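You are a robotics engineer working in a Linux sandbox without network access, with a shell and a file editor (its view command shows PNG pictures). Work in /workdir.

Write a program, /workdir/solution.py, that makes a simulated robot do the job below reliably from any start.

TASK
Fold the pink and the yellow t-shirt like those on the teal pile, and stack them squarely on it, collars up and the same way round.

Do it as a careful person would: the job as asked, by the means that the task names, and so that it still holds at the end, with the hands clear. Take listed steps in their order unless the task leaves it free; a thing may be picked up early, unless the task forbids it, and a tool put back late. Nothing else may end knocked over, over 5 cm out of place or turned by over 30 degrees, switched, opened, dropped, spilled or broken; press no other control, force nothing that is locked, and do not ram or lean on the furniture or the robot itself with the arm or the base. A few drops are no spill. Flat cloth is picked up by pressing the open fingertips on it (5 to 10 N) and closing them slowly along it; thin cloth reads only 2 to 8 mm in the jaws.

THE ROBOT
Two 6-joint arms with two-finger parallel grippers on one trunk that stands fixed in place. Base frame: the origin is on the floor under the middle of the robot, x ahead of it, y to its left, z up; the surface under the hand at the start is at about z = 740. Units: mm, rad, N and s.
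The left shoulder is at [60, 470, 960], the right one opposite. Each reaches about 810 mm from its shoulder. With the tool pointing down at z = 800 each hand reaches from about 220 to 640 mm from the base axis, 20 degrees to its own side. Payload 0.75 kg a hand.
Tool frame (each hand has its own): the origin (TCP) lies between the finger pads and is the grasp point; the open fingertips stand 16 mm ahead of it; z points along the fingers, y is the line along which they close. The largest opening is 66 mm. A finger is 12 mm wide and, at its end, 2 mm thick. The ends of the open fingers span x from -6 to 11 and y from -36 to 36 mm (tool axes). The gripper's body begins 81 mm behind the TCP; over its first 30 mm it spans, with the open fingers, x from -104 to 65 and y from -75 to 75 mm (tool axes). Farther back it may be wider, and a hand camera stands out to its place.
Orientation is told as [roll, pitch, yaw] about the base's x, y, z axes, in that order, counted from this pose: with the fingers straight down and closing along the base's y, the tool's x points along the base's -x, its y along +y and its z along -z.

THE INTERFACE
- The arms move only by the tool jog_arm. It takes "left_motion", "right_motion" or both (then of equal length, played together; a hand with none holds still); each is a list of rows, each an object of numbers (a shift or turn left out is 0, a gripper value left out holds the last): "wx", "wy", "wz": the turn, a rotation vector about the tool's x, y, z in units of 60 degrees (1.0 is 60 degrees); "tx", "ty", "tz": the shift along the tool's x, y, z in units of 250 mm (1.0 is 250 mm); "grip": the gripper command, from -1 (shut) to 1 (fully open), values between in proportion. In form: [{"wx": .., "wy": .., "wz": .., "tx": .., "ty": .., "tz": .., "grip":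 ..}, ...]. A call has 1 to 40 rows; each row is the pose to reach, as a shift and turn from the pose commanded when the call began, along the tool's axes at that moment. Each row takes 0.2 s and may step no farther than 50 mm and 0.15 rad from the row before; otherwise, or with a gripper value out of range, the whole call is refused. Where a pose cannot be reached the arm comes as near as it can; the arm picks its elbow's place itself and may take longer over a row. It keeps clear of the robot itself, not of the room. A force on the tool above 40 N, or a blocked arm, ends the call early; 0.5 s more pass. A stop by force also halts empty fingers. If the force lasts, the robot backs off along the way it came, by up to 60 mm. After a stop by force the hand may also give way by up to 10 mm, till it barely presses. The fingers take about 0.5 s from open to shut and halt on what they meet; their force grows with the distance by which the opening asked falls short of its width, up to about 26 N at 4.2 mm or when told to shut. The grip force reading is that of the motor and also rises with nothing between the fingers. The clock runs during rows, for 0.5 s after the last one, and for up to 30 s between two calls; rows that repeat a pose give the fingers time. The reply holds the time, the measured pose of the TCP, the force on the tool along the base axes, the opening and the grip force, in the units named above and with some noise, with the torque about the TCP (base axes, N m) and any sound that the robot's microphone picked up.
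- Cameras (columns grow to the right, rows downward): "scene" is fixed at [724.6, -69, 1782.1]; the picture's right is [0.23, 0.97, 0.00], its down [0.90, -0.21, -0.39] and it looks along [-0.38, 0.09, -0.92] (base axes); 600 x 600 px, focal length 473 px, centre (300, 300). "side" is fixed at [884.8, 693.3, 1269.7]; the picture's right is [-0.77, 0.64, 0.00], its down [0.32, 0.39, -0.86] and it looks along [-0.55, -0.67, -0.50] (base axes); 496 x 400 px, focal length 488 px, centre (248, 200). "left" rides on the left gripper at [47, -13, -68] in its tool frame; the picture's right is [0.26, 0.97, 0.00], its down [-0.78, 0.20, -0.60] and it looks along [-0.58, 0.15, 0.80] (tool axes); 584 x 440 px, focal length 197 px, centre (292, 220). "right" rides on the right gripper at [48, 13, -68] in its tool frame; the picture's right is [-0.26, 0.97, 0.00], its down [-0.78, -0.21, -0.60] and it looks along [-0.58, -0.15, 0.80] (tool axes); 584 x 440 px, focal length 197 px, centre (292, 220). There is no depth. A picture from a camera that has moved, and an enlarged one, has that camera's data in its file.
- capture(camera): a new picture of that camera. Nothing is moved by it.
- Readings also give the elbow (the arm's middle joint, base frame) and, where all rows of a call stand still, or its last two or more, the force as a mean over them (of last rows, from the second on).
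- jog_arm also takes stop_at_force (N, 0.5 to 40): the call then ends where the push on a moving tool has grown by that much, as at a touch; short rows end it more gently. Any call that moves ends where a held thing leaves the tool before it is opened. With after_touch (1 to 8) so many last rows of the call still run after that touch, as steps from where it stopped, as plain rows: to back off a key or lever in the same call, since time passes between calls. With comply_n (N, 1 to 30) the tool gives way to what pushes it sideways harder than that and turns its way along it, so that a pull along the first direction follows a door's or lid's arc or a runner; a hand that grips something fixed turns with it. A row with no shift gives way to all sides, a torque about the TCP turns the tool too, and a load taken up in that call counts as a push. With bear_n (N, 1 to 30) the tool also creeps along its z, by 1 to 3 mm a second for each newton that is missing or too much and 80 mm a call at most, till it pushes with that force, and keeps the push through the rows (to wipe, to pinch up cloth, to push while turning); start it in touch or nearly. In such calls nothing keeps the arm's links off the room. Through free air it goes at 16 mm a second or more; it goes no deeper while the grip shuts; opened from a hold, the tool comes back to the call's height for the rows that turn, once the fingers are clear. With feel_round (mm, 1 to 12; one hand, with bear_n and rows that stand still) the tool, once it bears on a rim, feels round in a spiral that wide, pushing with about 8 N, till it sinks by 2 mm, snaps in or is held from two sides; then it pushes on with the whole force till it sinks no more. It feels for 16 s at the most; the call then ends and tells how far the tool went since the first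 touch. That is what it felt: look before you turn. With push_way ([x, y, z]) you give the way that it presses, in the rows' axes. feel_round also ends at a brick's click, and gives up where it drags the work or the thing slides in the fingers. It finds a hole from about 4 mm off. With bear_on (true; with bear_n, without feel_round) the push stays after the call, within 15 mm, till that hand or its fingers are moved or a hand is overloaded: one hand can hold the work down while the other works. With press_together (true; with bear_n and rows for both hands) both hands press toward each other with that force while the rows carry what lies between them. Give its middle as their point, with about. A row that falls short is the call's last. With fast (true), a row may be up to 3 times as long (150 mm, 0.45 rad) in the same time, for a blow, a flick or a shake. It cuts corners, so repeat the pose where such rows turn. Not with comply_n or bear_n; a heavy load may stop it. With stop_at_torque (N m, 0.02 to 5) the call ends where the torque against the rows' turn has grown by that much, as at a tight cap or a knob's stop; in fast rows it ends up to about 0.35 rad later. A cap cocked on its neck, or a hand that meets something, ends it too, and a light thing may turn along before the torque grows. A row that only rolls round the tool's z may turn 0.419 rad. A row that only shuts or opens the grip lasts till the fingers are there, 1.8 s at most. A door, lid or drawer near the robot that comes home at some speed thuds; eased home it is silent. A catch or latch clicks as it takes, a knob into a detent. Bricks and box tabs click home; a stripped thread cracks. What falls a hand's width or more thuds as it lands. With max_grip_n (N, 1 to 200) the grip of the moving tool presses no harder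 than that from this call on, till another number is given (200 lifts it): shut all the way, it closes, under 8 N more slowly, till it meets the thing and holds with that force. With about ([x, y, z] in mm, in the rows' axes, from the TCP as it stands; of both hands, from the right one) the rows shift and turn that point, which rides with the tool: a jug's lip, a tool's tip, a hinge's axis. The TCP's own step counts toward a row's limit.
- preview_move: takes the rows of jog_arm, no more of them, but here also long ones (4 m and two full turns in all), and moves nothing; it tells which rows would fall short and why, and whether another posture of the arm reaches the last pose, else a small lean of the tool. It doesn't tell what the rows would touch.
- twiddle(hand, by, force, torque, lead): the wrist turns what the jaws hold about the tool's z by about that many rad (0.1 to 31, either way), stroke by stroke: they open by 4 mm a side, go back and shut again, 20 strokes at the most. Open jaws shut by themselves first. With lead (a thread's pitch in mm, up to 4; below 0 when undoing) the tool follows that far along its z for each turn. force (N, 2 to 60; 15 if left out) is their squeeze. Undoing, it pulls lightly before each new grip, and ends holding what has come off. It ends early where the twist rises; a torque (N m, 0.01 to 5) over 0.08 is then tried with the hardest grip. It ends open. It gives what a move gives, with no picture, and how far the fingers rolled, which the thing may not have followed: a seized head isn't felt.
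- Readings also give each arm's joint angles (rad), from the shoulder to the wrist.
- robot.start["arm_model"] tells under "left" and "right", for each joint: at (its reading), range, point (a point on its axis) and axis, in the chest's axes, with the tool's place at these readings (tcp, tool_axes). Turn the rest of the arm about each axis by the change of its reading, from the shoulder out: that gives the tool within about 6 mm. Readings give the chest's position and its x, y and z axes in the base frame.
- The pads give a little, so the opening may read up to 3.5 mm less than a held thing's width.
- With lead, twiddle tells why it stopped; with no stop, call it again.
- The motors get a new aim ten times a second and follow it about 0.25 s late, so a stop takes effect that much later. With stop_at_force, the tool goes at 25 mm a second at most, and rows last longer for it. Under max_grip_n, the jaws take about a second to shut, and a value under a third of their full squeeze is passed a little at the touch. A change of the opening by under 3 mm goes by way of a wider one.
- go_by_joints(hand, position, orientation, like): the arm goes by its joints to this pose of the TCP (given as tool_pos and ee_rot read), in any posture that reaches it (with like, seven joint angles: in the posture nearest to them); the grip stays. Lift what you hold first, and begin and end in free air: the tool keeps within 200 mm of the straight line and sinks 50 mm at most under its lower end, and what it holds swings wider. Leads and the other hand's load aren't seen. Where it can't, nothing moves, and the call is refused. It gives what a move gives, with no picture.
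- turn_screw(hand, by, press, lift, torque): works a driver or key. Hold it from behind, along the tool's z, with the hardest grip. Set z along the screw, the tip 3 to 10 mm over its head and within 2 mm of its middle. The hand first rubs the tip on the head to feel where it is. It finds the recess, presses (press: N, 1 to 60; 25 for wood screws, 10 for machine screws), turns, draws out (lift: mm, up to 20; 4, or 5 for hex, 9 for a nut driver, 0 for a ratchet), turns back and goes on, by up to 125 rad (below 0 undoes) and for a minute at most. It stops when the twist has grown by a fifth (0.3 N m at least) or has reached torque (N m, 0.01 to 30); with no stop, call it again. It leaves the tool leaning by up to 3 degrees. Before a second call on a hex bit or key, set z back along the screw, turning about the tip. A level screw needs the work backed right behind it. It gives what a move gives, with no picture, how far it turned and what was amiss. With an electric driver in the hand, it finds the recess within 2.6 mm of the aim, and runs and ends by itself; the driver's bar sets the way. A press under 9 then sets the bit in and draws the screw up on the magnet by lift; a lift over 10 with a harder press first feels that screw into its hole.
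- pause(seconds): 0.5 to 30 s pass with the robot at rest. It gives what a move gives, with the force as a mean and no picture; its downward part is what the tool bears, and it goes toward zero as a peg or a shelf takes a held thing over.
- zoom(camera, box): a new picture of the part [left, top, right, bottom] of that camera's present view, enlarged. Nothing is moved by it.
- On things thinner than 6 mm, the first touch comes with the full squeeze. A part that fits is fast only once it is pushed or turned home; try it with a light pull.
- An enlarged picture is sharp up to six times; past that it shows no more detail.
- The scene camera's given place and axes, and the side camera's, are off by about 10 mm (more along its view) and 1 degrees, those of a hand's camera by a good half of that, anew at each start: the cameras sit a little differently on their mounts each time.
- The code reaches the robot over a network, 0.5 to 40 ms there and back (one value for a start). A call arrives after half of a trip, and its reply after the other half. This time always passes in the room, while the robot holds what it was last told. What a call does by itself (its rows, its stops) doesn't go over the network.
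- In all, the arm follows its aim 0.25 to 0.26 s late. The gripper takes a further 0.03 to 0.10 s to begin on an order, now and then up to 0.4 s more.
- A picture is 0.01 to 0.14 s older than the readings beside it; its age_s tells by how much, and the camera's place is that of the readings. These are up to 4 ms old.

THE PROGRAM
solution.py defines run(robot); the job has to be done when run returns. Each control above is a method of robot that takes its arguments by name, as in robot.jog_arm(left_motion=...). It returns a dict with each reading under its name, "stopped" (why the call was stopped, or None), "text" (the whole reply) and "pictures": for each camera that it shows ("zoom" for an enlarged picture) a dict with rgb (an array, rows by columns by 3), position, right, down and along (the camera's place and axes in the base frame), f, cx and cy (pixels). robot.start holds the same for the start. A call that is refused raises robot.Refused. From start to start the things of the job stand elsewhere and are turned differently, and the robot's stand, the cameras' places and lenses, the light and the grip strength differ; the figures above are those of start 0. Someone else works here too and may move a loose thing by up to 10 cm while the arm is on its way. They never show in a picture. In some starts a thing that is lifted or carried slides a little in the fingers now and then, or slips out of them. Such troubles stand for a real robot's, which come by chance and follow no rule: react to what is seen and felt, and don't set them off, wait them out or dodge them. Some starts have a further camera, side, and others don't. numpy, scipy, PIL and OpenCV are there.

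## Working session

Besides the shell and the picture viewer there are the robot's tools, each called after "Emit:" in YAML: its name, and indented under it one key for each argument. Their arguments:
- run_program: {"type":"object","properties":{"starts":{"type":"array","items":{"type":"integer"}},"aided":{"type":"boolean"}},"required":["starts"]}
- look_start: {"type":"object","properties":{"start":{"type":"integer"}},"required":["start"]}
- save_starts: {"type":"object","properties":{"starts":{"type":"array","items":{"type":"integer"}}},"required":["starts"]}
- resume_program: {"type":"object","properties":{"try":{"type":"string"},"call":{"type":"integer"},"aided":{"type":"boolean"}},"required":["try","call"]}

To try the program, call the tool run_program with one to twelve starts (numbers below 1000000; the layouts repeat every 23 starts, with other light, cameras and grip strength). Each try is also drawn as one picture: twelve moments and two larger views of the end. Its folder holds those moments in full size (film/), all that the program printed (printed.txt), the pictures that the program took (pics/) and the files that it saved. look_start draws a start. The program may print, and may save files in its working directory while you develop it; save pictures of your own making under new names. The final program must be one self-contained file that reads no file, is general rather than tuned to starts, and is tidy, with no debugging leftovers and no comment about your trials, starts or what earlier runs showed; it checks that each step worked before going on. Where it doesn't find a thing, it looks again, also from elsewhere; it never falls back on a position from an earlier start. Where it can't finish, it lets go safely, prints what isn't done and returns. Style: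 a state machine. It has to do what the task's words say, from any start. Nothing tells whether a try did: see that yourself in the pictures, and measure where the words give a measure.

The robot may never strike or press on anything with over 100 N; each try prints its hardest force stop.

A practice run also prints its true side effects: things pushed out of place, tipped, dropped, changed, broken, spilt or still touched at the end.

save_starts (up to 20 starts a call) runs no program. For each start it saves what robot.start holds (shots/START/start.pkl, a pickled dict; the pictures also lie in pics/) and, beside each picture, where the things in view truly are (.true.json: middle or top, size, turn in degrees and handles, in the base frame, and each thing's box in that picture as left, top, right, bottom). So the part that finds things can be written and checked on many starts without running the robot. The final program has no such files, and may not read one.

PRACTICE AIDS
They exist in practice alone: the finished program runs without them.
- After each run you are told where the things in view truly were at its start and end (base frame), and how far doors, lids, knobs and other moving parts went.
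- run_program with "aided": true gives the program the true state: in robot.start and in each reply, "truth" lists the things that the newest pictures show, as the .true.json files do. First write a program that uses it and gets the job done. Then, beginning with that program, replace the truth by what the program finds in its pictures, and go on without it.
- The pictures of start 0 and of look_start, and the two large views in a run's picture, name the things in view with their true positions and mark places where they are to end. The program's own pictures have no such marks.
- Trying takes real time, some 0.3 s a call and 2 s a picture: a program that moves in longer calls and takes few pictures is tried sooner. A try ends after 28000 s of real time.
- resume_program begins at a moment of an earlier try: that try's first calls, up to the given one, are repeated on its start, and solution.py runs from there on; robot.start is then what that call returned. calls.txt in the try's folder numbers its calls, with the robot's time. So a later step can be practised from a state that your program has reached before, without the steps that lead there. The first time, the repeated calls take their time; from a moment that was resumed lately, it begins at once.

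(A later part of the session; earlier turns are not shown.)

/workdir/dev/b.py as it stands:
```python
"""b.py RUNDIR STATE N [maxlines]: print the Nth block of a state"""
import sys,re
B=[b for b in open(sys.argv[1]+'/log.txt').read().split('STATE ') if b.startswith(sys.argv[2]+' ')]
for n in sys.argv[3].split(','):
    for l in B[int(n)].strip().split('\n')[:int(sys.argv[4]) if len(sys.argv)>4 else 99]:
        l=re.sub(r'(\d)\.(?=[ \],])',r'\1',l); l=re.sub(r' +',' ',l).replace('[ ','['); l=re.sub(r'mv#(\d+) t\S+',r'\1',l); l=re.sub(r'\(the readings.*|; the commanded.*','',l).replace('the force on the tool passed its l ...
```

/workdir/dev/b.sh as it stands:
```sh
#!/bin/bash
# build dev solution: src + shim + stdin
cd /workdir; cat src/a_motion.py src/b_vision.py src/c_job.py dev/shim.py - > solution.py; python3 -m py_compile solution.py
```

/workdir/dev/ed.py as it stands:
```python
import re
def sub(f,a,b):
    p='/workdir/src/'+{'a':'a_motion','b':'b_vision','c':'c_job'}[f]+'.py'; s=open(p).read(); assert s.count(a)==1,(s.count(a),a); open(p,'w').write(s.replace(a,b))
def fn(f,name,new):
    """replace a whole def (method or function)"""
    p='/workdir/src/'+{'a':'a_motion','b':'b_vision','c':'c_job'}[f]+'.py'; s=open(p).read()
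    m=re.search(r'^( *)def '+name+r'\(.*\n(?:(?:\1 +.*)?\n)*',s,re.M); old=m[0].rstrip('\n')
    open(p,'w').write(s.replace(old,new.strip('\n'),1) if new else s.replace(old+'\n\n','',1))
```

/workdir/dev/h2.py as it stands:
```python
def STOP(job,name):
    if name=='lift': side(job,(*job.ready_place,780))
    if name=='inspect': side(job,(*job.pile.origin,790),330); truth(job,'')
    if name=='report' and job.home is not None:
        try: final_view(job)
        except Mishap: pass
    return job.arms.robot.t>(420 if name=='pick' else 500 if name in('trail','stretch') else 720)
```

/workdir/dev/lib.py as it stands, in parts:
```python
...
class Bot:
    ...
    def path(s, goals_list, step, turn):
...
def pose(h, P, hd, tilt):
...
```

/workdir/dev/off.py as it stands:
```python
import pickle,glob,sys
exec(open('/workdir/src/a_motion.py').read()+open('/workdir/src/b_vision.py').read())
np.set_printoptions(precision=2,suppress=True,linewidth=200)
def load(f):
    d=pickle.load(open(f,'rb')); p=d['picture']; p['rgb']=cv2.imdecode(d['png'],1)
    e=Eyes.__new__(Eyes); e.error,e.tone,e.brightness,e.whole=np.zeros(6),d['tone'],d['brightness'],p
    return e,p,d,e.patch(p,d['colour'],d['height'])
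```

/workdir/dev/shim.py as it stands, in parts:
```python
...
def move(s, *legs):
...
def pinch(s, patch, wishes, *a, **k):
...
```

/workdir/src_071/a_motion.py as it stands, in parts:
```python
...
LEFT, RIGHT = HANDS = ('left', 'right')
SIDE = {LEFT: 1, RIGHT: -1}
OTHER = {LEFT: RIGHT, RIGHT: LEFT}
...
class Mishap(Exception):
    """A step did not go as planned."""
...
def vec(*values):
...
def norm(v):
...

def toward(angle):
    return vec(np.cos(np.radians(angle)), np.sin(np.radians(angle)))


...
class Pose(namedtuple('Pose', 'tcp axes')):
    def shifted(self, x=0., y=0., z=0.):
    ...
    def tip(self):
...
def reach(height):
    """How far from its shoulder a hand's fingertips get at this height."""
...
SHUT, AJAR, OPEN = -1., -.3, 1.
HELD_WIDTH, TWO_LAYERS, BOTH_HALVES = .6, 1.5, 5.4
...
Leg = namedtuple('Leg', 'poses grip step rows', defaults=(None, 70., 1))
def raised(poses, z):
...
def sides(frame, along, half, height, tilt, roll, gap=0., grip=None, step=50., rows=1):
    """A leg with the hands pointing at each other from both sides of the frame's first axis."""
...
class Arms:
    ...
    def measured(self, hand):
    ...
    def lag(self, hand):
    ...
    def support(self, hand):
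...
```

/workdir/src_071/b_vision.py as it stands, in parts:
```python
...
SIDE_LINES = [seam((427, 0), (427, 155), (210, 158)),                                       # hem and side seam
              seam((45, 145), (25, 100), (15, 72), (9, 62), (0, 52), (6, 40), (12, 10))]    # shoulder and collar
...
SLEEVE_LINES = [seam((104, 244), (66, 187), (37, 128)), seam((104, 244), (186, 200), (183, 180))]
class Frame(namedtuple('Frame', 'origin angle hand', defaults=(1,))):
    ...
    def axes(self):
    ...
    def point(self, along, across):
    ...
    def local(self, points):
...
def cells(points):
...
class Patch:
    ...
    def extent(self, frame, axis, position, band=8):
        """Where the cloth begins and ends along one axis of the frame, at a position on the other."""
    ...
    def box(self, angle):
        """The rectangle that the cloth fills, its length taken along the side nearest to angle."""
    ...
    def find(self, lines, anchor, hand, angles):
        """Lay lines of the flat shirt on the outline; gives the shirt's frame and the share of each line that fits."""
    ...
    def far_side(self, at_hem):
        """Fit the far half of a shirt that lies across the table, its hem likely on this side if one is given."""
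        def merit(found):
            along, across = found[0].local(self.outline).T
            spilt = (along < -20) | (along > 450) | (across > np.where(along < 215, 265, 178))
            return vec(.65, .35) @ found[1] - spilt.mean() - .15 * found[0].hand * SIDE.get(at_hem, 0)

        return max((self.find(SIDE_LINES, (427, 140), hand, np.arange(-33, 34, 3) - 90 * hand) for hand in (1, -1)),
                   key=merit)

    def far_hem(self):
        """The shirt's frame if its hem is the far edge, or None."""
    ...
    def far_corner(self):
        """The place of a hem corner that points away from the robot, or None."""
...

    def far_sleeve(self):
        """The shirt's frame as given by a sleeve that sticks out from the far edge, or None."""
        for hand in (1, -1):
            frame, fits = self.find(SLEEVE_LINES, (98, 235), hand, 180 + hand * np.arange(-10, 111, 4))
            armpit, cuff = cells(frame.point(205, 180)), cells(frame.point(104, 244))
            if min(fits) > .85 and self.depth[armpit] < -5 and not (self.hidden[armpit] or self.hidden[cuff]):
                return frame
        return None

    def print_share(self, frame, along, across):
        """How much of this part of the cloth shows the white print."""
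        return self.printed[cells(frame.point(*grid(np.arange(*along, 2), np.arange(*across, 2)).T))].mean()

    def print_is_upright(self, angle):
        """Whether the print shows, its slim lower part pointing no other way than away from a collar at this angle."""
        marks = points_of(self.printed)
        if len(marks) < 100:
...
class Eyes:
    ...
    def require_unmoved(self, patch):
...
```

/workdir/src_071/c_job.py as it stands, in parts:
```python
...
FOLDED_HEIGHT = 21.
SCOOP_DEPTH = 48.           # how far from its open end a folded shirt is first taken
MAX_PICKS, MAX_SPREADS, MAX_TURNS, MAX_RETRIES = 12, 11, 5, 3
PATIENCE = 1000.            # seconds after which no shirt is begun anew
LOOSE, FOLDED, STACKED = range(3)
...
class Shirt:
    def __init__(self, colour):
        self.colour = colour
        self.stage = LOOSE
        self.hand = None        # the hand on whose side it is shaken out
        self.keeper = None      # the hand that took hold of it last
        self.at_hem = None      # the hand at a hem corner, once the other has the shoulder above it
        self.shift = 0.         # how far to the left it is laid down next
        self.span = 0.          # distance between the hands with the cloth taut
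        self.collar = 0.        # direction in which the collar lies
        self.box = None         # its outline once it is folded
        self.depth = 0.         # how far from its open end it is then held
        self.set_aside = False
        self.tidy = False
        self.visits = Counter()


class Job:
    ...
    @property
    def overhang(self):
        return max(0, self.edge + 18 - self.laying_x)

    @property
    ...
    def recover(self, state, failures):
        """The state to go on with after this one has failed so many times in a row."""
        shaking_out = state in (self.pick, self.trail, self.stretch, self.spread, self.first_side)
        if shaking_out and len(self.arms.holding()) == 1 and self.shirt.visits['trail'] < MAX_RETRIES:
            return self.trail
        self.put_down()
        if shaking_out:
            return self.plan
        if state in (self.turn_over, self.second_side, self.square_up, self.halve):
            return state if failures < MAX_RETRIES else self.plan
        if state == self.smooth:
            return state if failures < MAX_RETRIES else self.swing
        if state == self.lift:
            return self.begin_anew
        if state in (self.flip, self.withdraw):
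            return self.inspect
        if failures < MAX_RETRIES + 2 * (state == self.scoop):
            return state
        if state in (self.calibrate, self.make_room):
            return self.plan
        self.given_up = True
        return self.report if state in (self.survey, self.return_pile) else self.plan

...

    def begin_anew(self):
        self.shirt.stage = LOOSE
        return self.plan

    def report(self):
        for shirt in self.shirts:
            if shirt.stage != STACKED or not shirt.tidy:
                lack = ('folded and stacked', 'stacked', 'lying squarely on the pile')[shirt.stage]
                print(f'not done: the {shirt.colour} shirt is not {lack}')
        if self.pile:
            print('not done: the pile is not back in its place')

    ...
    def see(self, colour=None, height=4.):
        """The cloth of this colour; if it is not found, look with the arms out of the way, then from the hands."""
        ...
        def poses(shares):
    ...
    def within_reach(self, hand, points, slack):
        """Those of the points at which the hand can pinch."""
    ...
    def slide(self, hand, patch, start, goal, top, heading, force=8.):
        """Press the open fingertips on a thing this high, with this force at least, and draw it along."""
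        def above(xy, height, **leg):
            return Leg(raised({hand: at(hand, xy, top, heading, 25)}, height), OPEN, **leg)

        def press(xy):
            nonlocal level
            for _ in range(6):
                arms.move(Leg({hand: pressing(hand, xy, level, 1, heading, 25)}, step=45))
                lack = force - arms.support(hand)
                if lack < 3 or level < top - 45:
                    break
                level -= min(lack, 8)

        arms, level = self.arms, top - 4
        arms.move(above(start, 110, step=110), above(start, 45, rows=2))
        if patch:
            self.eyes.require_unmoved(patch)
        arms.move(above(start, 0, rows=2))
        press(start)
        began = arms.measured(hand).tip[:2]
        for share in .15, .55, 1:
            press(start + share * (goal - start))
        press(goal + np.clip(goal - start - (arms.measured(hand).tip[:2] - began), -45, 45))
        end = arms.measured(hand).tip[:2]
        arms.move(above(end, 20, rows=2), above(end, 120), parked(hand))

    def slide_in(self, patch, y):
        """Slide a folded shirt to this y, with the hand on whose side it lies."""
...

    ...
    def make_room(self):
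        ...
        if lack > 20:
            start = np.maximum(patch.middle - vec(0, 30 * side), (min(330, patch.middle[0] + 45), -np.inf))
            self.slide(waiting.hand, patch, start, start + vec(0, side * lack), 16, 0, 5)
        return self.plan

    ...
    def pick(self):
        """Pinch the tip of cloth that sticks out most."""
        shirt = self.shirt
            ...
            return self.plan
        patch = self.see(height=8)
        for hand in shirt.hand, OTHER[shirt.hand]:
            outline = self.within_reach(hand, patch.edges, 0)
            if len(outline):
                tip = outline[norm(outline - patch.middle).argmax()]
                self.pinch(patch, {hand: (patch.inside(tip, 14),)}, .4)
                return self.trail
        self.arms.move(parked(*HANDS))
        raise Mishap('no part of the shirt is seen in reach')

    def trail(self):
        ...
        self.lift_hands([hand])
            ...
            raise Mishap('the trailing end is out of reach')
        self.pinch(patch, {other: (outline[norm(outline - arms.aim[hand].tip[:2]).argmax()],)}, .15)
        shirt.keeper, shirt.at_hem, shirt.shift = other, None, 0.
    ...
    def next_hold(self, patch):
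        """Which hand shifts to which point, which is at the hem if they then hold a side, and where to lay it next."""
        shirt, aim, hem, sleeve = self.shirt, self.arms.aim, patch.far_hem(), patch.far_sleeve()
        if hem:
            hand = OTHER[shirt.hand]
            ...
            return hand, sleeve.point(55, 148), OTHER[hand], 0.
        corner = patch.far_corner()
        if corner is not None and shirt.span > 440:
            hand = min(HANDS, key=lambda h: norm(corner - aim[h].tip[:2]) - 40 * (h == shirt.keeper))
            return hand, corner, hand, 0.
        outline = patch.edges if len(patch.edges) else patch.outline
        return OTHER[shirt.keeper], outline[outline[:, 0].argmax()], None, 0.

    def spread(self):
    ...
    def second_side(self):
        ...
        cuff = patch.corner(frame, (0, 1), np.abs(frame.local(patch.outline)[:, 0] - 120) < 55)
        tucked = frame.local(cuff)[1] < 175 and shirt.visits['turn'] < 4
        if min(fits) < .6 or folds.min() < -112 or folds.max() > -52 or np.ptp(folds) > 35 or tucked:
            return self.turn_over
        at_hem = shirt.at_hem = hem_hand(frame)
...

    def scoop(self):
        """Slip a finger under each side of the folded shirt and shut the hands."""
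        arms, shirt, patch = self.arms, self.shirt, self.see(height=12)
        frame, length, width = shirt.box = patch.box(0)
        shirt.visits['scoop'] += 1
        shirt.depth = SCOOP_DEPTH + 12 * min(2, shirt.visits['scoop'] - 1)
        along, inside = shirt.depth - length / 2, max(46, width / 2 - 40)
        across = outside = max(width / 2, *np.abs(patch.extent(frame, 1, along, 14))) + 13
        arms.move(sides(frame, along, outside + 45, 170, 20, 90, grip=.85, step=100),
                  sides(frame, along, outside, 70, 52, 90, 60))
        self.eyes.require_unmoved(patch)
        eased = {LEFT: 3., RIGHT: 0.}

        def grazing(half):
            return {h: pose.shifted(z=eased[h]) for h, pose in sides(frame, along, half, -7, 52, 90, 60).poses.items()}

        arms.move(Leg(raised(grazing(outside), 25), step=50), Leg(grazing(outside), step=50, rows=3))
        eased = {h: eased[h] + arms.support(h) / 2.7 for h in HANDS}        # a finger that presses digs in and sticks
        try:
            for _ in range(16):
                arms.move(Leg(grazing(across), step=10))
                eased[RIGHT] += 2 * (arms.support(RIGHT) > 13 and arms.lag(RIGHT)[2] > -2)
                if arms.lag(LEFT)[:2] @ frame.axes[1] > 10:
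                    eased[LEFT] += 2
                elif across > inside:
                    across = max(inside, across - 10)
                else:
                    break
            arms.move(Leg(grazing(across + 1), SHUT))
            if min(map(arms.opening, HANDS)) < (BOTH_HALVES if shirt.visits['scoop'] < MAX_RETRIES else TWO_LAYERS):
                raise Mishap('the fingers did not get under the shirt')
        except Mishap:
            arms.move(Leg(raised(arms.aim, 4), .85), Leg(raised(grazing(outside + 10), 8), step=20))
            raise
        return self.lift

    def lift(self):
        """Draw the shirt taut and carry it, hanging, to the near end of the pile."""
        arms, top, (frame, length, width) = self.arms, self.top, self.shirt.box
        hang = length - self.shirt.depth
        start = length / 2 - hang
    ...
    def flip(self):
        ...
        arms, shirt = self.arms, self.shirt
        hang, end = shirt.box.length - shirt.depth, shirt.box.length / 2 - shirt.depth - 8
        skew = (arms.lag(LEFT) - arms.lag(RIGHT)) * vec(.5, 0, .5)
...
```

```bash
cd /workdir && python3 dev/s.py runs/071_start196 | cut -c1-900; sed -n 286,300p runs/071_start196/log.txt | cut -c1-170 | sed -E 's/ +/ /g'; grep -n 'stopped\|force' runs/071_start196/calls.txt | head; ls runs/071_start196 | head -80 | tr '\n' ' '
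```

```text
196 PtsssTsT12(-89 100/99 79 99 99)qH(407x166)mwwASIDE 205s ASIDE 216s PtsssssTsTsTsT12(86 100/99 61 93 100)!force 2(86 100/99 61 93 100)qH(416x167)mwwFwcfI(197x197)wcfI(197x176)REND565s 
 mv#289 t373.9 l:[607. 206. 28.] e[ -6. -4. -16.] Fz-5 w2.6 r:[ 543. -168. 29.] e[ -4. 4. -12.] Fz-5 w3.1 
 mv#290 t379.4 l:[354. 167. 13.] e[ 4. -3. 7.] Fz3 w2.6 r:[ 409. -186. 12.] e[2. 0. 6.] Fz4 w3.1 
 fit [454. -27.] 86 100/98 A94 p0.00 15 -93 -126
 mv#293 t382.0 l:[431. 158. 12.] e[-5. -3. -0.] Fz4 w2.6 r:[ 409. -187. 11.] e[ 1. -0. 5.] Fz3 w3.1 
 mv#294 t384.3 l:[433. 162. 102.] e[ -3. 0. -11.] Fz-6 w0.2 r:[ 404. -190. 97.] e[ -3. -3. -10.] Fz-5 w0.3 
 mv#295 t385.6 l:[335. 473. 242.] e[ 5. -7. -3.] Fz3 w0.2 r:[ 332. -474. 239.] e[ 2. 5. -6.] Fz1 w0.3 
STATE second_side call 295 t 385.6
 fit [454. -28.] 86 100/99 A107 p0.00 -61 -93 -100
 pinch {'left': array([614., 164.]), 'right': array([ 668., -146.])}
 mv#299 t389.9 l:[621. 160. 56.] e[0. 0. 0.] Fz1 w36.0 r:[ 680. -138. 73.] e[0. 0. 0.] Fz-2 w36.2 stopped in row 2 (right hand): the force on the tool passed its limi
 mv#299 t389.9 l:[621. 160. 56.] e[0. 0. 0.] Fz1 w36.0 r:[ 680. -138. 73.] e[0. 0. 0.] Fz-2 w36.2 stopped in row 2 (right hand): the force on the tool passed its limi
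second_side: a move ended early: stopped in row 2 (right hand): the force on the tool passed its limit at 40 N (the readings are from after the stop); the commanded pose 
 mv#300 t392.6 l:[331. 473. 239.] e[ 1. -7. -6.] Fz3 w32.9 r:[ 336. -485. 245.] e[ 6. -5. 0.] Fz3 w32.8 
STATE second_side call 300 t 392.6
 fit [454. -28.] 86 100/99 A107 p0.00 -61 -93 -100
cal.pkl calls.txt film film.png log.txt pics printed.txt solution.py state.pkl v01_4_survey.jpg v01_4_survey.pkl v02_6_survey.jpg v02_6_survey.pkl v03_51_make_room.jpg v03_51_make_room.pkl v04_62_pick.jpg v04_62_pick.pkl v05_69_trail.jpg v05_69_trail.pkl v06_78_spread.jpg v06_78_spread.pkl v07_89_spread.jpg v07_89_spread.pkl v08_98_spread.jpg v08_98_spread.pkl v09_102_turn_over.jpg v09_102_turn_over.pkl v10_111_spread.jpg v10_111_spread.pkl v11_115_turn_over.jpg v11_115_turn_over.pkl v12_124_first_side.jpg v12_124_first_side.pkl v13_129_second_side.jpg v13_129_second_side.pkl v14_138_square_up.jpg v14_138_square_up.pkl v15_140_halve.jpg v15_140_halve.pkl v16_148_halve.jpg v16_148_halve.pkl v17_154_smooth.jpg v17_154_smooth.pkl v18_165_smooth.jpg v18_165_smooth.pkl v19_167_swing.jpg v19_167_swing.pkl v20_172_swing.jpg v20_172_swing.pkl v21_174_set_aside.jpg v21_174_set_aside.pkl v22_185_set_aside.jpg v22_185_set_aside.pkl v23_187_pick.jpg v23_187_pick.pkl v24_194_trail.jpg v24_194_trail.pkl v25_204_spread.jpg v25_204_spread.pkl v26_215_spread.jpg v26_215_spread.pkl v27_224_spread.jpg v27_224_spread.pkl v28_235_spread.jpg v28_235_spread.pkl v29_243_spread.jpg v29_243_spread.pkl v30_247_turn_over.jpg v30_247_turn_over.pkl v31_255_spread.jpg v31_255_spread.pkl v32_259_turn_over.jpg v32_259_turn_over.pkl v33_268_spread.jpg v33_268_spread.pkl v34_272_turn_over.jpg v34_272_turn_over.pkl v35_281_spread.jpg v35_281_spread.pkl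 v36_285_turn_over.jpg 
```

```bash
cd /workdir && python3 dev/s.py runs/071_start205 | cut -c1-900; python3 dev/b.py runs/071_start205 unstack 0 | sed -E 's/l:\[[^]]*\] e\[[^]]*\] Fz\S+ w\S+//'; cat dev/g.py; rm -f view/t.png; F='inspect|unstack|return|final|scoop' N=-10 C=0 python3 dev/g.py 200 5 runs/071_start205
```

```text
205 PtssTsT12(-84 100/96 53 87 97)qH(401x167)mwwASIDE 176s ASIDE 187s PtsssT12(90 100/96 73 96 85)qH(420x165)mwwFwcfI(211x192)wc!undetheshir * cfI(173x212)U ANEW RP
unstack call 366 t 451.4
 pinch {'right': array([400, -136])}
 369  r:[393 -135 108] e[-6 1 5] Fz2 w35.9 
 371  r:[400 -137 50] e[-2 4 5] Fz4 w2.0 
 372  r:[405 -132 549] e[-0 -1 0] Fz-14 w2.0 
 373  r:[410 -127 556] e[1 -1 1] Fz5 w2.0 
 374  r:[417 99 31] e[0 2 -2] Fz4 w2.0 
 375  r:[417 98 119] e[0 1 -15] Fz-2 w0.2 
 376  r:[327 -479 235] e[-3 1 -10] Fz-2 w0.2
"""g.py W COLS dirs... : tiles v*.jpg (env F regex filter, N max per dir, C crop px, ROW=1 one row per dir)"""
import sys,glob,os,re,cv2,numpy as np
w,cols=int(sys.argv[1]),int(sys.argv[2]); ims=[]; E=os.environ; c=int(E.get('C',0))
for d in sys.argv[3:]:
    fs=[f for f in sorted(glob.glob(d+'/v*.jpg')) if re.search(E.get('F','.'),os.path.basename(f))]
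    n=int(E.get('N',99)); fs=fs[int(E.get('K',0)):]; fs=fs[:n] if n>0 else fs[n:]
    for f in fs:
        im=cv2.imread(f); im=cv2.resize(im[c:340-c,c:340-c],(w,w),interpolation=cv2.INTER_AREA if w<340-2*c else cv2.INTER_CUBIC)
        cv2.putText(im,d.split('start')[-1]+' '+os.path.basename(f)[4:-4],(2,12),0,.42,(0,0,200),1); ims.append(im)
    if 'N' in E: ims+=[np.zeros((w,w,3),np.uint8)]*(abs(n)-len(fs))
ims+=[np.zeros((w,w,3),np.uint8)]*(-len(ims)%cols)
cv2.imwrite('/workdir/view/t.png',np.vstack([np.hstack(ims[i:i+cols]) for i in range(0,len(ims),cols)]))
```

View /workdir/view/t.png

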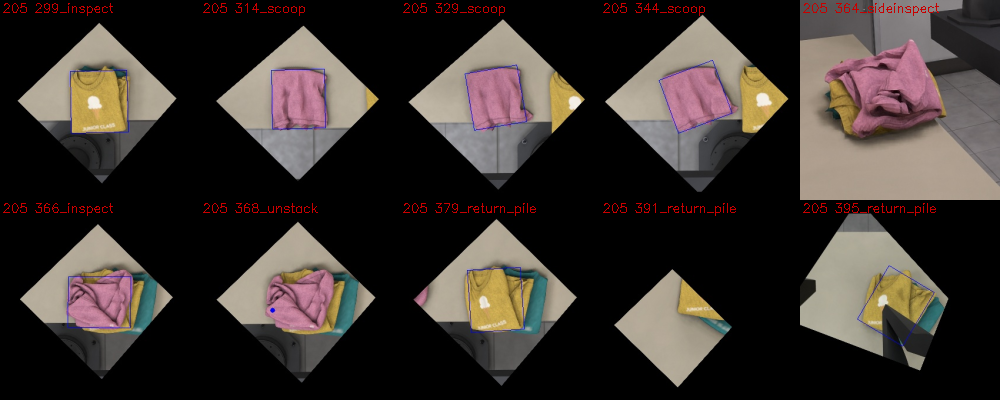

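```bash
cd /workdir && cat dev/sc2.py; python3 dev/sc2.py runs/071_start{191,194,202,203,204,205,207,210,211} | cut -c1-260
```

```text
import sys,re
for d in sys.argv[1:]:
    for b in open(d+'/log.txt').read().split('STATE '):
        if not b.startswith('scoop'): continue
        o=[]
        for l in b.split('\n'):
            m=re.findall(r'[lr]:\[([^\]]*)\] e\[([^\]]*)\] Fz(\S+) w(\S+)',l)
            if m:
                e=[float(v) for v in m[1][1].split()]; o.append(f"{e[1]:.0f},{e[2]:.0f},F{m[1][2]}"+('!' if 'stopped' in l else '')); w=(m[0][3],m[1][3])
        print(d[-3:],' '.join(o),*w)
191 3,6,F3 3,11,F14 3,5,F6 -3,6,F6 -5,5,F10 -5,6,F6 -5,6,F8 -5,6,F7 -5,5,F7 -1,3,F3 7.3 8.2
191 7,6,F4 5,11,F13 5,6,F3 -1,6,F8 -5,6,F8 -5,6,F8 -6,6,F7 -5,6,F7 -4,6,F7 -0,3,F4 8.2 8.4
194 2,7,F4 -0,8,F15 -0,3,F6 -5,3,F10 -7,3,F10 -8,3,F5 -8,3,F6 -9,3,F9 -8,3,F7 -2,-0,F3 7.6 8.0
194 5,4,F4 0,9,F15 0,3,F8 -5,3,F5 -7,3,F6 -7,3,F6 -7,3,F6 -7,3,F11 -6,3,F8 1,1,F3 8.5 7.8
202 1,6,F4 2,10,F15 2,5,F6 -3,5,F11 -5,6,F13 -6,4,F6 -6,4,F9 -7,4,F7 -1,-1,F6 7.7 10.6
202 4,6,F4 3,10,F13 4,5,F6 -2,6,F7 -5,6,F9 -4,6,F9 -6,6,F7 -7,6,F9 -7,7,F10 -7,6,F10 0,-0,F4 8.2 7.4
203 6,6,F3 4,10,F13 4,5,F6 -1,5,F10 -3,6,F11 -5,5,F6 -5,5,F10 -5,5,F6 -5,5,F9 -1,1,F5 9.3 7.6
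203 1,4,F3 3,10,F15 3,4,F6 -2,4,F10 -5,5,F6 -6,5,F6 -7,5,F8 -8,5,F11 -7,5,F7 -1,1,F6 9.2 8.1
204 5,1,F3 8,15,F13 8,9,F6 1,7,F7 -4,7,F13 -4,5,F10 -4,5,F9 -8,5,F7 -11,5,F8 -10,5,F12 0,0,F-1! 1,-3,F-6 -6,2,F2 32.8 32.5
204 3,3,F3 4,11,F15 5,6,F8 -2,6,F8 -8,6,F12 -7,6,F11 -7,6,F10 -7,6,F9 -7,6,F10 0,0,F-1! 2,-2,F-6 2,-3,F2 32.9 32.6
204 -0,3,F3 1,11,F15 1,5,F8 -5,5,F11 -8,5,F8 -7,6,F10 -7,6,F10 -10,6,F1 0,0,F-5! 1,-2,F-6 1,4,F2 33.0 33.3
204 0,3,F4 0,11,F15 0,6,F7 -5,6,F11 -9,6,F14 -8,4,F7 -8,4,F8 -8,4,F6 -8,4,F8 -8,4,F8 -3,4,F4 -7,4,F6 -10,4,F10 -12,4,F8 -13,4,F6 -1,-1,F6 7.0 6.3
205 7,10,F4 2,10,F14 2,5,F2 -4,5,F7 -4,5,F6 -5,5,F10 -4,5,F13 -4,3,F6 -4,3,F7 -1,3,F5 8.0 7.0
205 3,8,F4 2,10,F14 2,5,F4 -3,5,F6 -6,5,F12 -8,5,F10 -6,5,F8 -5,5,F9 -6,5,F6 -0,1,F5 3,-2,F-4 5,1,F2 32.6 32.8
205 2,5,F3 8,10,F7 8,8,F5 -1,7,F10 -5,8,F10 -8,8,F8 -10,8,F7 -10,8,F8 -9,7,F7 -0,3,F2 8,2,F-0 2,-8,F2 32.8 33.6
205 -0,4,F3 18,36,F23 8,2,F-1 -1,2,F4 -0,2,F5 -1,2,F6 -4,2,F6 -1,2,F5 -4,2,F5 0,2,F4 7.3 5.0
207 3,5,F4 3,12,F16 3,5,F6 -2,6,F11 -4,6,F14 -6,4,F10 -6,4,F12 -6,4,F9 -7,4,F10 -0,-0,F3 7.6 7.4
207 4,4,F4 3,11,F15 3,6,F10 -3,6,F10 -5,6,F16 -7,5,F9 -9,5,F12 -9,5,F11 -9,5,F10 -1,-1,F4 7.4 8.0
210 7,5,F4 8,12,F10 8,8,F4 -1,7,F8 -6,7,F13 -9,5,F6 0,0,F-1! 1,-3,F-5 -2,-3,F2 32.9 32.5
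210 0,3,F4 1,11,F13 1,6,F10 -5,6,F6 -9,6,F11 -11,6,F10 0,0,F-1! 2,-2,F-5 -6,2,F3 33.1 32.7
210 -3,3,F3 0,11,F12 0,6,F9 -6,6,F9 -11,6,F10 -13,6,F6 -11,6,F8 -13,6,F14 -13,5,F8 -13,4,F9 -14,4,F9 -0,-0,F4 7.3 5.4
211 3,8,F3 3,10,F12 3,5,F3 -3,5,F9 -4,6,F6 -6,6,F9 -5,6,F8 -7,6,F6 1,7,F3 4,7,F3 7.0 8.1
211 3,9,F4 2,10,F8 2,6,F8 -3,7,F9 -5,7,F10 -5,7,F8 -4,7,F7 -4,7,F8 -6,7,F8 2,9,F3 -3,6,F7 -1,5,F6 9.1 7.3
```

```bash
cd /workdir && cat > /tmp/e.py <<'EOF'
import sys; sys.path.insert(0,'dev')
from ed import *
fn('c','scoop','''
    def scoop(self):
        """Slip a finger under each side of the folded shirt and shut the hands."""
        def grazing(half):
            return {h: pose.shifted(z=eased[h]) for h, pose in sides(frame, along, half, -7, 52, 90, 60).poses.items()}

        def creep(half, goal):
            """Move in from half to goal and shut; a finger that presses digs in and sticks, so it is eased."""
            for _ in range(16):
                arms.move(Leg(grazing(half), step=10, rows=3))
                behind = {h: SIDE[h] * arms.lag(h)[:2] @ frame.axes[1] for h in HANDS}
                pushed_up = arms.lag(RIGHT)[2]
                if (arms.support(RIGHT) > 13 and pushed_up > -2) or (behind[RIGHT] > 6.5 and pushed_up > 2.5):
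                    eased[RIGHT] += 2
                if behind[LEFT] > 10:
                    eased[LEFT] += 2
                elif half > goal:
                    half = max(goal, half - 10)
                else:
                    break
            arms.move(Leg(grazing(half + 1), SHUT))
            return min(map(arms.opening, HANDS))

        arms, shirt, patch = self.arms, self.shirt, self.see(height=12)
        frame, length, width = shirt.box = patch.box(0)
        shirt.visits['scoop'] += 1
        along, inside = SCOOP_DEPTH - length / 2, max(46, width / 2 - 40)
        outside = max(width / 2, *np.abs(patch.extent(frame, 1, along, 14))) + 13
        arms.move(sides(frame, along, outside + 45, 170, 20, 90, grip=.85, step=100),
                  sides(frame, along, outside, 70, 52, 90, 60))
        self.eyes.require_unmoved(patch)
        eased = {LEFT: 3., RIGHT: 0.}
        arms.move(Leg(raised(grazing(outside), 25), step=50), Leg(grazing(outside), step=50, rows=3))
        eased = {h: eased[h] + arms.support(h) / 2.7 for h in HANDS}
        eased[RIGHT] += np.interp(self.near, [390, 440], [.5, 3.5]) + 1.5 * shirt.visits['stuck']
        try:
            thickness = creep(outside, inside)
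            if thickness < BOTH_HALVES:
                arms.move(Leg(grazing(inside), .85))
                thickness = creep(inside - 6, inside - 12)
            if thickness < (BOTH_HALVES if shirt.visits['scoop'] < MAX_RETRIES else TWO_LAYERS):
                raise Mishap('the fingers did not get under the shirt')
        except Mishap as mishap:
            shirt.visits['stuck'] += isinstance(mishap, Stopped)
            arms.move(Leg(raised(arms.aim, 4), .85), Leg(raised(grazing(outside + 10), 8), step=20))
            raise
        return self.lift
''')
sub('c',"        self.depth = 0.         # how far from its open end it is then held\n","")
sub('c',"hang = length - self.shirt.depth","hang = length - SCOOP_DEPTH")
sub('c',"hang, end = shirt.box.length - shirt.depth, shirt.box.length / 2 - shirt.depth - 8","hang, end = shirt.box.length - SCOOP_DEPTH, shirt.box.length / 2 - SCOOP_DEPTH - 8")
sub('c',"a folded shirt is first taken","a folded shirt is taken")
sub('c','''        if failures < MAX_RETRIES + 2 * (state == self.scoop):
            return state
''','''        if state == self.scoop:
            return self.swing if failures <= MAX_RETRIES else self.begin_anew
        if failures < MAX_RETRIES:
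            return state
''')
# slide: keep pushing until the hand has really moved
sub('c','''        press(goal + np.clip(goal - start - (arms.measured(hand).tip[:2] - began), -45, 45))
''','''        lead = vec(0, 0)        # a stretched arm gives way a long way before the thing starts to slide
        for most in 45, 25, 20:
            lack = goal - start - (arms.measured(hand).tip[:2] - began)
            if norm(lack) > 6:
                lead += np.clip(lack, -most, most)
                press(goal + lead)
''')
sub('c','''                lack = force - arms.support(hand)
                if lack < 3 or level < top - 45:
                    break
                level -= min(lack, 8)''','''                missing = force - arms.support(hand)
                if missing < 3 or level < top - 45:
                    break
                level -= min(missing, 8)''')
EOF
python3 /tmp/e.py; cat dev/sl.py; cat dev/sp.py
```

```text
exec(open('/workdir/dev/off.py').read())
from multiprocessing import Pool
def one(f):
    e,p,dd,P=load(f); R=[]
    im=from_above(p,dd['height'])[...,::-1].copy(); px=lambda q: np.stack(cells(q)[::-1],-1).astype(np.int32)
    for hand in (1,-1):
        frame, fits = P.find(SLEEVE_LINES, (98, 235), hand, 180 + hand * np.arange(-10, 111, 4))
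        armpit, cuff = cells(frame.point(205, 180)), cells(frame.point(104, 244))
        ok=min(fits) > .85 and P.depth[armpit] < -5 and not (P.hidden[armpit] or P.hidden[cuff])
        miss=np.abs(P.depth[cells(frame.point(*np.concatenate(SLEEVE_LINES).T))]).mean()
        along, across = frame.local(P.points).T
        sp=((along < -20) | (along > 470) | (np.abs(across) > np.where(along < 215, 265, 200))).mean()
        R.append((ok,f"{wrap(frame.angle):.0f} {100*fits[0]:.0f}/{100*fits[1]:.0f} m{miss:.1f} a{P.depth[armpit]:.0f} s{100*sp:.0f}"))
        if ok:
            for l in SLEEVE_LINES: cv2.polylines(im,[px(frame.point(*l.T))],False,(255,0,0) if hand==1 else (0,0,255),1)
    if not (R[0][0] or R[1][0]): return None
    r,c=cells(P.middle); im=np.pad(im,((170,170),(170,170),(0,0)))[r+20:r+320,c+40:c+340].transpose(1,0,2)[::-1,::-1].copy(); im=cv2.resize(im,(220,220),interpolation=cv2.INTER_AREA)
    for i,t in enumerate([re.search(r'start(\d+)/v\d+(_\d+)',f).expand(r'\1\2'),R[0][1],R[1][1]]): cv2.putText(im,t,(2,[12,200,214][i]),0,.42,[(0,0,0),(255,0,0),(0,0,255)][i],1)
    return R,im
fs=[f for d in sys.argv[1:] for f in sorted(glob.glob(d+'/v*spread.pkl'))]
with Pool(4) as pool: O=[o for o in pool.map(one,fs) if o]
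def odd(R):
    a=[float(r[1].split()[0]) for r in R]
    return (R[0][0] and R[1][0]) or any(r[0] and int(r[1].split('s')[-1])>12 for r in R)
print([r[1] for R,_ in O if not odd(R) for r in R if r[0]])
ims=[im for R,im in O if odd(R)]; cols=8; ims+=[np.zeros((220,220,3),np.uint8)]*(-len(ims)%cols)
cv2.imwrite('view/t.png',np.vstack([np.hstack(ims[i:i+cols]) for i in range(0,len(ims),cols)]))
exec(open('/workdir/dev/off.py').read())
from multiprocessing import Pool
def one(d):
    o=''; fs={int(re.search(r'/v\d+_(\d+)',f)[1]):f for f in glob.glob(d+'/v*.pkl')}
    for b in open(d+'/log.txt').read().split('STATE ')[1:]:
        n=int(b.split()[2]); st=b.split()[0]
        if st=='pick': o+='\n'+d[-3:]+' P'
        if st=='trail': o+=' t'
        if st=='first_side': o+=' OK'
        if st in('spread','turn_over'):
            k=[i for i in fs if i>n and st in fs[i]]; fit=re.search(r'fit \[.*?\] (\S+) (\S+) A(\d+)',b)
            if not k or not fit: continue
            e,p,dd,P=load(fs[min(k)]); sl=P.far_sleeve(); pin=re.search(r"pinch \{'(.)",b)
            tags=('H' if P.far_hem() else '')+(f"S{wrap(sl.angle):.0f}" if sl else '')+('C' if P.far_corner() is not None else '')
            o+=f" [{b.split()[6]} {tags} A{fit[3]} {pin[1] if pin else '-'}]" if st=='spread' else f" T({fit[1]} {fit[2]} A{fit[3]} {tags})"
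    return o
with Pool(4) as pool: print(*pool.map(one,sys.argv[1:]),sep='')
```

```bash
cd /workdir && cat > /tmp/e.py <<'EOF'
import sys; sys.path.insert(0,'dev')
from ed import *
fn('b','far_sleeve','''
    def far_sleeve(self):
        """The shirt's frame as given by a sleeve that sticks out from the far edge, or None."""
        def spilt(frame):
            along, across = frame.local(self.points).T
            return ((along < -20) | (along > 470) | (np.abs(across) > np.where(along < 215, 265, 200))).mean()

        found = []
        for hand in (1, -1):
            frame, fits = self.find(SLEEVE_LINES, (98, 235), hand, 180 + hand * np.arange(-10, 111, 4))
            armpit, cuff = cells(frame.point(205, 180)), cells(frame.point(104, 244))
            clear = self.depth[armpit] < -5 and not (self.hidden[armpit] or self.hidden[cuff])
            if min(fits) > .85 and clear and spilt(frame) < .03:
                found.append(frame)
        return min(found, key=spilt, default=None)
''')
sub('b','''        return max((self.find(SIDE_LINES, (427, 140), hand, np.arange(-33, 34, 3) - 90 * hand) for hand in (1, -1)),
                   key=merit)''','''        sleeve = self.far_sleeve()
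        return max((self.find(SIDE_LINES, (427, 140), hand, np.arange(-33, 34, 3) - 90 * hand)
                    for hand in ([sleeve.hand] if sleeve else [1, -1])), key=merit)''')
sub('c','''        if min(fits) < .6 or folds.min() < -112 or folds.max() > -52 or np.ptp(folds) > 35 or tucked:
            return self.turn_over''','''        if min(fits) < .6 or folds.min() < -112 or folds.max() > -52 or np.ptp(folds) > 35 or flawed:
            return self.turn_over''')
sub('c','''        tucked = frame.local(cuff)[1] < 175 and shirt.visits['turn'] < 4
''','''        flawed = (frame.local(cuff)[1] < 175 or patch.extent(frame, 1, 70)[0] > -57) and shirt.visits['turn'] < 4
''')
EOF
python3 /tmp/e.py; dev/b.sh < dev/h2.py; cat dev/off.py | head -20; time OMP_NUM_THREADS=1 python3 dev/sp.py runs/071_start*
```

```text
import pickle,glob,sys
exec(open('/workdir/src/a_motion.py').read()+open('/workdir/src/b_vision.py').read())
np.set_printoptions(precision=2,suppress=True,linewidth=200)
def load(f):
    d=pickle.load(open(f,'rb')); p=d['picture']; p['rgb']=cv2.imdecode(d['png'],1)
    e=Eyes.__new__(Eyes); e.error,e.tone,e.brightness,e.whole=np.zeros(6),d['tone'],d['brightness'],p
    return e,p,d,e.patch(p,d['colour'],d['height'])

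190 P t [484 S-141 A81 l] [357  A115 -] T(-82 100/99 A130 ) [387 S-91C A107 -] T(-85 99/96 A122 S-89C) OK
190 P t [432 C A71 r] [312 S178 A115 -] [312  A110 l] [415 C A77 -] T(70 81/57 A94 S-78C) [359 S-109 A113 -] T(67 45/88 A130 S-109) [394 S-87C A85 -] T(69 83/86 A97 S-84C) [404 S-127 A99 -] t [481  A54 -]
190 P t [431  A51 r] [312 C A52 -] [312  A53 l] [253  A42 r] [359 S-76C A64 l] [388 HC A85 -] T(-87 100/0 A93 C) [291  A109 -] T(-104 92/0 A122 )
191 P t [437 HC A92 r] [469 S-133 A64 l] [380 S-99 A84 -] T(47 87/26 A102 S-99) [244 S-102C A70 l] [403 C A58 r] [366 S-101C A112 -] T(-96 100/100 A134 S-101C) [383 C A107 -] T(-88 100/100 A125 C) OK
191 P t [463 HC A98 l] [492 S142 A81 r] [398  A106 -] T(92 95/100 A122 ) OK
194 P t t [468 S-139 A86 l] [379  A104 -] T(-86 99/83 A119 C) [388  A94 -] T(-83 100/97 A110 ) OK
194 P t [423 S-114 A61 l] [402 S-135 A90 -] T(-124 70/72 A104 S-136) [348 S-88 A98 -] T(-67 52/95 A116 S-88) [321 S-93C A99 -] T(-89 100/100 A122 S-93C) OK
196 P t [427 HC A86 r] [475 S-132 A72 l] [408  A104 -] T(-93 99/87 A120 ) [360 S-89C A103 -] T(-87 99/100 A120 S-89) OK
196 P t [469 HC A108 l] [499 S146 A84 l] [404 HC A67 l] [492 C A46 l] [322  A73 -] T(106 100/0 A86 ) [266  A72 -] T(81 100/0 A89 ) [382 S90 A110 -] T(91 100/100 A125 S90) [403 C A114 -] T(90 100/95 A127 C) OK
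200 P t [437 HC A92 r] [487 S-131 A58 l] [403  A109 -] T(-92 100/100 A120 ) [394 S-100C A107 -] T(-91 100/100 A122 C) OK
200 P t [429 S-134 A84 l] [379 S-123 A62 l] [434  A35 r] [300 HC A93 l] t [495  A61 r] [319  A56 -] [319  A54 l] [363  A45 r] [484  A58 l] [378 S-115C A114 l]
200 P t [479 C A73 l] [438 C A67 -] [438 C A67 r] [310  A81 l] [437 S-117C A81 l]
202 P t [463 HC A97 -] [463 HC A98 r] [469 S-136 A73 l] [359 S-93 A89 -] T(48 76/57 A107 S-93) [295 S-94 A100 -] T(-90 100/100 A121 S-94) OK
202 P t [464 HC A100 -] [464 HC A101 l] [488 S142 A82 r] [387  A103 -] T(96 100/94 A118 ) OK
203 P t [460 HC A92 r] [469 S-132 A67 l] [386 S-100 A101 -] T(-102 100/93 A119 ) [371 S-95C A113 -] T(-88 100/100 A128 S-95C) OK
203 P t [467 HC A98 l] [491 S141 A86 r] [397  A101 -] T(90 91/100 A116 ) OK
204 P t [459 HC A94 r] [471 S-138 A72 l] [348  A97 -] T(-102 100/61 A94 ) [361 S-92C A109 -] T(-89 100/100 A105 S-91C) OK
204 P t [475 HC A103 l] [481 S144 A81 r] [348 S93 A98 -] T(98 100/88 A95 S94) OK
204 P
205 P t [488 S-140 A90 l] [385 S-95 A93 -] T(-105 83/54 A108 ) [388 C A108 -] T(-87 96/90 A127 C) OK
205 P t [454 HC A103 l] [487 S142 A83 r] [389  A106 -] T(97 100/100 A120 ) OK
205 P
207 P t [471 S-135 A95 l] [379  A110 -] T(-90 100/100 A124 S-96) [387 S-93C A110 -] T(-87 100/98 A124 S-93C) OK
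207 P t [430  A55 r] [369 S110 A117 -] T(110 100/100 A133 S110) OK
210 P t [434 HC A92 r] [458 S-138 A73 l] [342  A101 -] T(-101 100/87 A92 ) [380 S-93C A113 -] T(-88 100/83 A99 S-94C) [357 S-93C A114 -] T(-90 100/98 A101 S-94C) [362 C A115 -] T(-90 100/99 A103 S-94C) OK
210 P t [463 HC A104 -] [463 HC A104 l] [475 S146 A87 r] [372  A102 -] T(99 99/99 A93 S96) OK
210 P
211 P t [460 S-138 A92 l] [376  A108 -] T(-88 100/99 A100 ) [385 S-94C A109 -] T(-87 100/100 A102 S-94C) OK
211 P t [467 HC A105 l] [480 S145 A82 r] [357  A107 -] T(96 99/95 A101 ) OK
real	0m15.823s
user	0m29.725s
sys	0m0.314s
```

```bash
cd /workdir && rm -f view/t.png; F='survey|make_room|pick' N=6 C=0 python3 dev/g.py 220 6 runs/071_start{190,200}; for r in 190 200; do python3 dev/b.py runs/071_start$r make_room 0 | sed -E 's/l:\[[^]]*\] e\[[^]]*\] Fz\S+ w\S+//'| cut -c1-60 | tr '\n' ';'; echo; grep -A1 'STATE pick' runs/071_start$r/log.txt | grep pinch; done
```

```text
make_room call 51 t 42.9 edge 214; 54  r:[342 -382 66] e[4 3 3] Fz4 w65.8 ; 56  r:[343 -381 23] e[5 4 5] Fz6 w65.8 ; 57  r:[341 -380 17] e[7 5 7] Fz15 w66.0 ; 58  r:[342 -380 17] e[8 8 7] Fz16 w65.7 ; 59  r:[343 -385 17] e[10 12 7] Fz12 w64.9 ; 60  r:[343 -395 17] e[10 12 8] Fz11 w64.9 ; 61  r:[341 -401 17] e[11 13 8] Fz12 w65.4 ; 62  r:[196 -753 279] e[-4 6 -16] Fz-3 w65.8;
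  pinch {'left': array([444., 288.])}
  pinch {'right': array([ 344., -556.])}
  pinch {'right': array([296.,  34.])}
make_room call 50 t 42.8 edge 194; 53  r:[340 -268 69] e[2 7 5] Fz3 w66.0 ; 55  r:[342 -269 25] e[4 6 6] Fz4 w66.0 ; 56  r:[338 -271 16] e[3 6 5] Fz4 w66.0 ; 57  r:[335 -291 11] e[1 6 0] Fz-3 w66.0 ; 58  r:[336 -291 9] e[1 7 6] Fz8 w66.0 ; 59  r:[343 -338 8] e[9 13 6] Fz5 w65.9 ; 60  r:[342 -398 7] e[10 13 6] Fz10 w65.9 ; 61  r:[339 -407 7] e[11 13 6] Fz10 w65.9 ; 62  r:[194 -755 279] e[-6 4 -16] Fz-3 w66.0;
  pinch {'left': array([460., 332.])}
  pinch {'right': array([ 384., -490.])}
  pinch {'right': array([344., 182.])}
```

View /workdir/view/t.png

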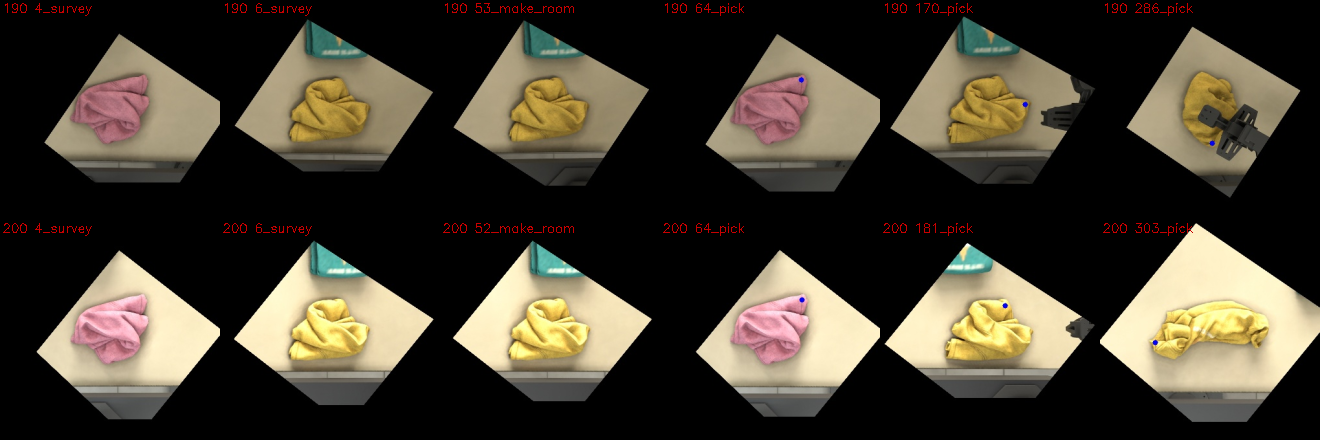

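```bash
cd /workdir && cat > /tmp/e.py <<'EOF'
import sys; sys.path.insert(0,'dev')
from ed import *
sub('c','''    def slide_in(self, patch, y):''','''    def slide_heap(self, hand, patch, way):
        """Slide a crumpled shirt by this way."""
        start = np.maximum(patch.middle - vec(0, 30 * SIDE[hand]), (min(330, patch.middle[0] + 45), -np.inf))
        self.slide(hand, patch, start, start + way, 16, 0, 5)

    def slide_in(self, patch, y):''')
sub('c','''            start = np.maximum(patch.middle - vec(0, 30 * side), (min(330, patch.middle[0] + 45), -np.inf))
            self.slide(waiting.hand, patch, start, start + vec(0, side * lack), 16, 0, 5)
''','''            self.slide_heap(waiting.hand, patch, vec(0, side * lack))
''')
sub('c','''        """Pinch the tip of cloth that sticks out most."""''','''        """Pinch the tip of cloth that sticks out most, after sliding the shirt if that tip is out of reach."""''')
sub('c','''        patch = self.see(height=8)
        for hand in shirt.hand, OTHER[shirt.hand]:
            outline = self.within_reach(hand, patch.edges, 0)
            if len(outline):
                tip = outline[norm(outline - patch.middle).argmax()]
                self.pinch(patch, {hand: (patch.inside(tip, 14),)}, .4)
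''','''        patch = self.see(height=8)
        tip = farthest(patch.outline, patch.middle)
        if shirt.visits['pick'] == 1 and not len(self.within_reach(shirt.hand, tip[None], 0)):
            self.slide_heap(shirt.hand, patch, vec(max(self.edge + 120, 375), 250 * SIDE[shirt.hand]) - patch.middle)
            return self.pick
        for hand in shirt.hand, OTHER[shirt.hand]:
            outline = self.within_reach(hand, patch.edges, 0)
            if len(outline):
                self.pinch(patch, {hand: (patch.inside(farthest(outline, patch.middle), 14),)}, .4)
''')
sub('c',"{other: (outline[norm(outline - arms.aim[hand].tip[:2]).argmax()],)}","{other: (farthest(outline, arms.aim[hand].tip[:2]),)}")
sub('a','''def toward(angle):''','''def farthest(points, start):
    return points[norm(points - start).argmax()]


def toward(angle):''')
sub('c','''        corner = patch.far_corner()
        if corner is not None and shirt.span > 440:
            hand = min(HANDS, key=lambda h: norm(corner - aim[h].tip[:2]) - 40 * (h == shirt.keeper))
            return hand, corner, hand, 0.
        outline = patch.edges if len(patch.edges) else patch.outline
        return OTHER[shirt.keeper], outline[outline[:, 0].argmax()], None, 0.
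''','''        corner, outline = patch.far_corner(), patch.edges if len(patch.edges) else patch.outline
        if corner is not None and shirt.span > 440:
            return nearer_hand(corner), corner, nearer_hand(corner), 0.
        tip = outline[outline[:, 0].argmax()]
        return nearer_hand(tip) if shirt.span > 470 else OTHER[shirt.keeper], tip, None, 0.
''')
sub('c','''        shirt, aim, hem, sleeve = self.shirt, self.arms.aim, patch.far_hem(), patch.far_sleeve()
''','''        def nearer_hand(point):
            return min(HANDS, key=lambda h: norm(point - aim[h].tip[:2]) - 40 * (h == shirt.keeper))

        shirt, aim, hem, sleeve = self.shirt, self.arms.aim, patch.far_hem(), patch.far_sleeve()
''')
sub('c',"PATIENCE = 1000. ","PATIENCE = 1500. ")
sub('c','''    def begin_anew(self):
''','''    def begin_anew(self):
        """Count the shirt as loose again."""
''')
sub('c','''    def report(self):
''','''    def report(self):
        """Print what is not done."""
''')
sub('c','''    def overhang(self):
''','''    def overhang(self):
        """How much of a shirt laid out there would hang over the table's edge."""
''')
EOF
python3 /tmp/e.py; cat dev/h2.py; cat dev/smoke.sh; awk 'length>120' src/*.py
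```

```text
def STOP(job,name):
    if name=='lift': side(job,(*job.ready_place,780))
    if name=='inspect': side(job,(*job.pile.origin,790),330); truth(job,'')
    if name=='report' and job.home is not None:
        try: final_view(job)
        except Mishap: pass
    return job.arms.robot.t>(420 if name=='pick' else 500 if name in('trail','stretch') else 720)
#!/bin/bash
cd /workdir
for t in "fold 1" "smoke 1" "end 3" "end 1"; do set -- $t; dev/b.sh < dev/h_$1.py && python3 dev/fake.py $2; grep -A14 Traceback /tmp/fake/log.txt; echo "$t: $(grep -E '^STATE' /tmp/fake/log.txt | cut -d' ' -f2 | awk '!s[$0]++' | tr '\n' ' ')"; grep -E '^[a-z_]+: ' /tmp/fake/log.txt | cut -c1-90 | sort -u; done
    return Leg({h: at(h, frame.point(along, half * SIDE[h]), height, frame.angle - 85 * SIDE[h], tilt, roll * SIDE[h], gap)
        motions = {f'{h}_motion': [self.encode(h, poses[h], legs[number]) for number, poses in rows] for h in rows[0][1]}
        seen = [(pixel(remounted(picture, error), with_joints_turned(h, pose, offsets[h]).tip) - spot) * 900 / picture['f']
        """Swing the shirt, which hangs this long, outward, let it touch down and draw it toward the robot up to ends."""
        self.arms.move(both(max(out - 330, 405 - self.laying_x), hang + 60), rest(4), both(out, hang + 15, 145), rest(1),
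        ready = min(fits) > .75 and self.area_of(patch) > 100000 and patch.print_share(frame, (75, 215), (-25, 60)) > .02
        self.fold_over({h: -(np.interp(held[h], [120, 140, 250], [65, 95, 250]) + deeper) * frame.axes[1] for h in HANDS})
                    Leg(off(hand, -30, sag / 2 - 3), step=30), Leg(off(hand, 55, sag - 2), step=20), Leg(off(hand, 60, 55)))
```

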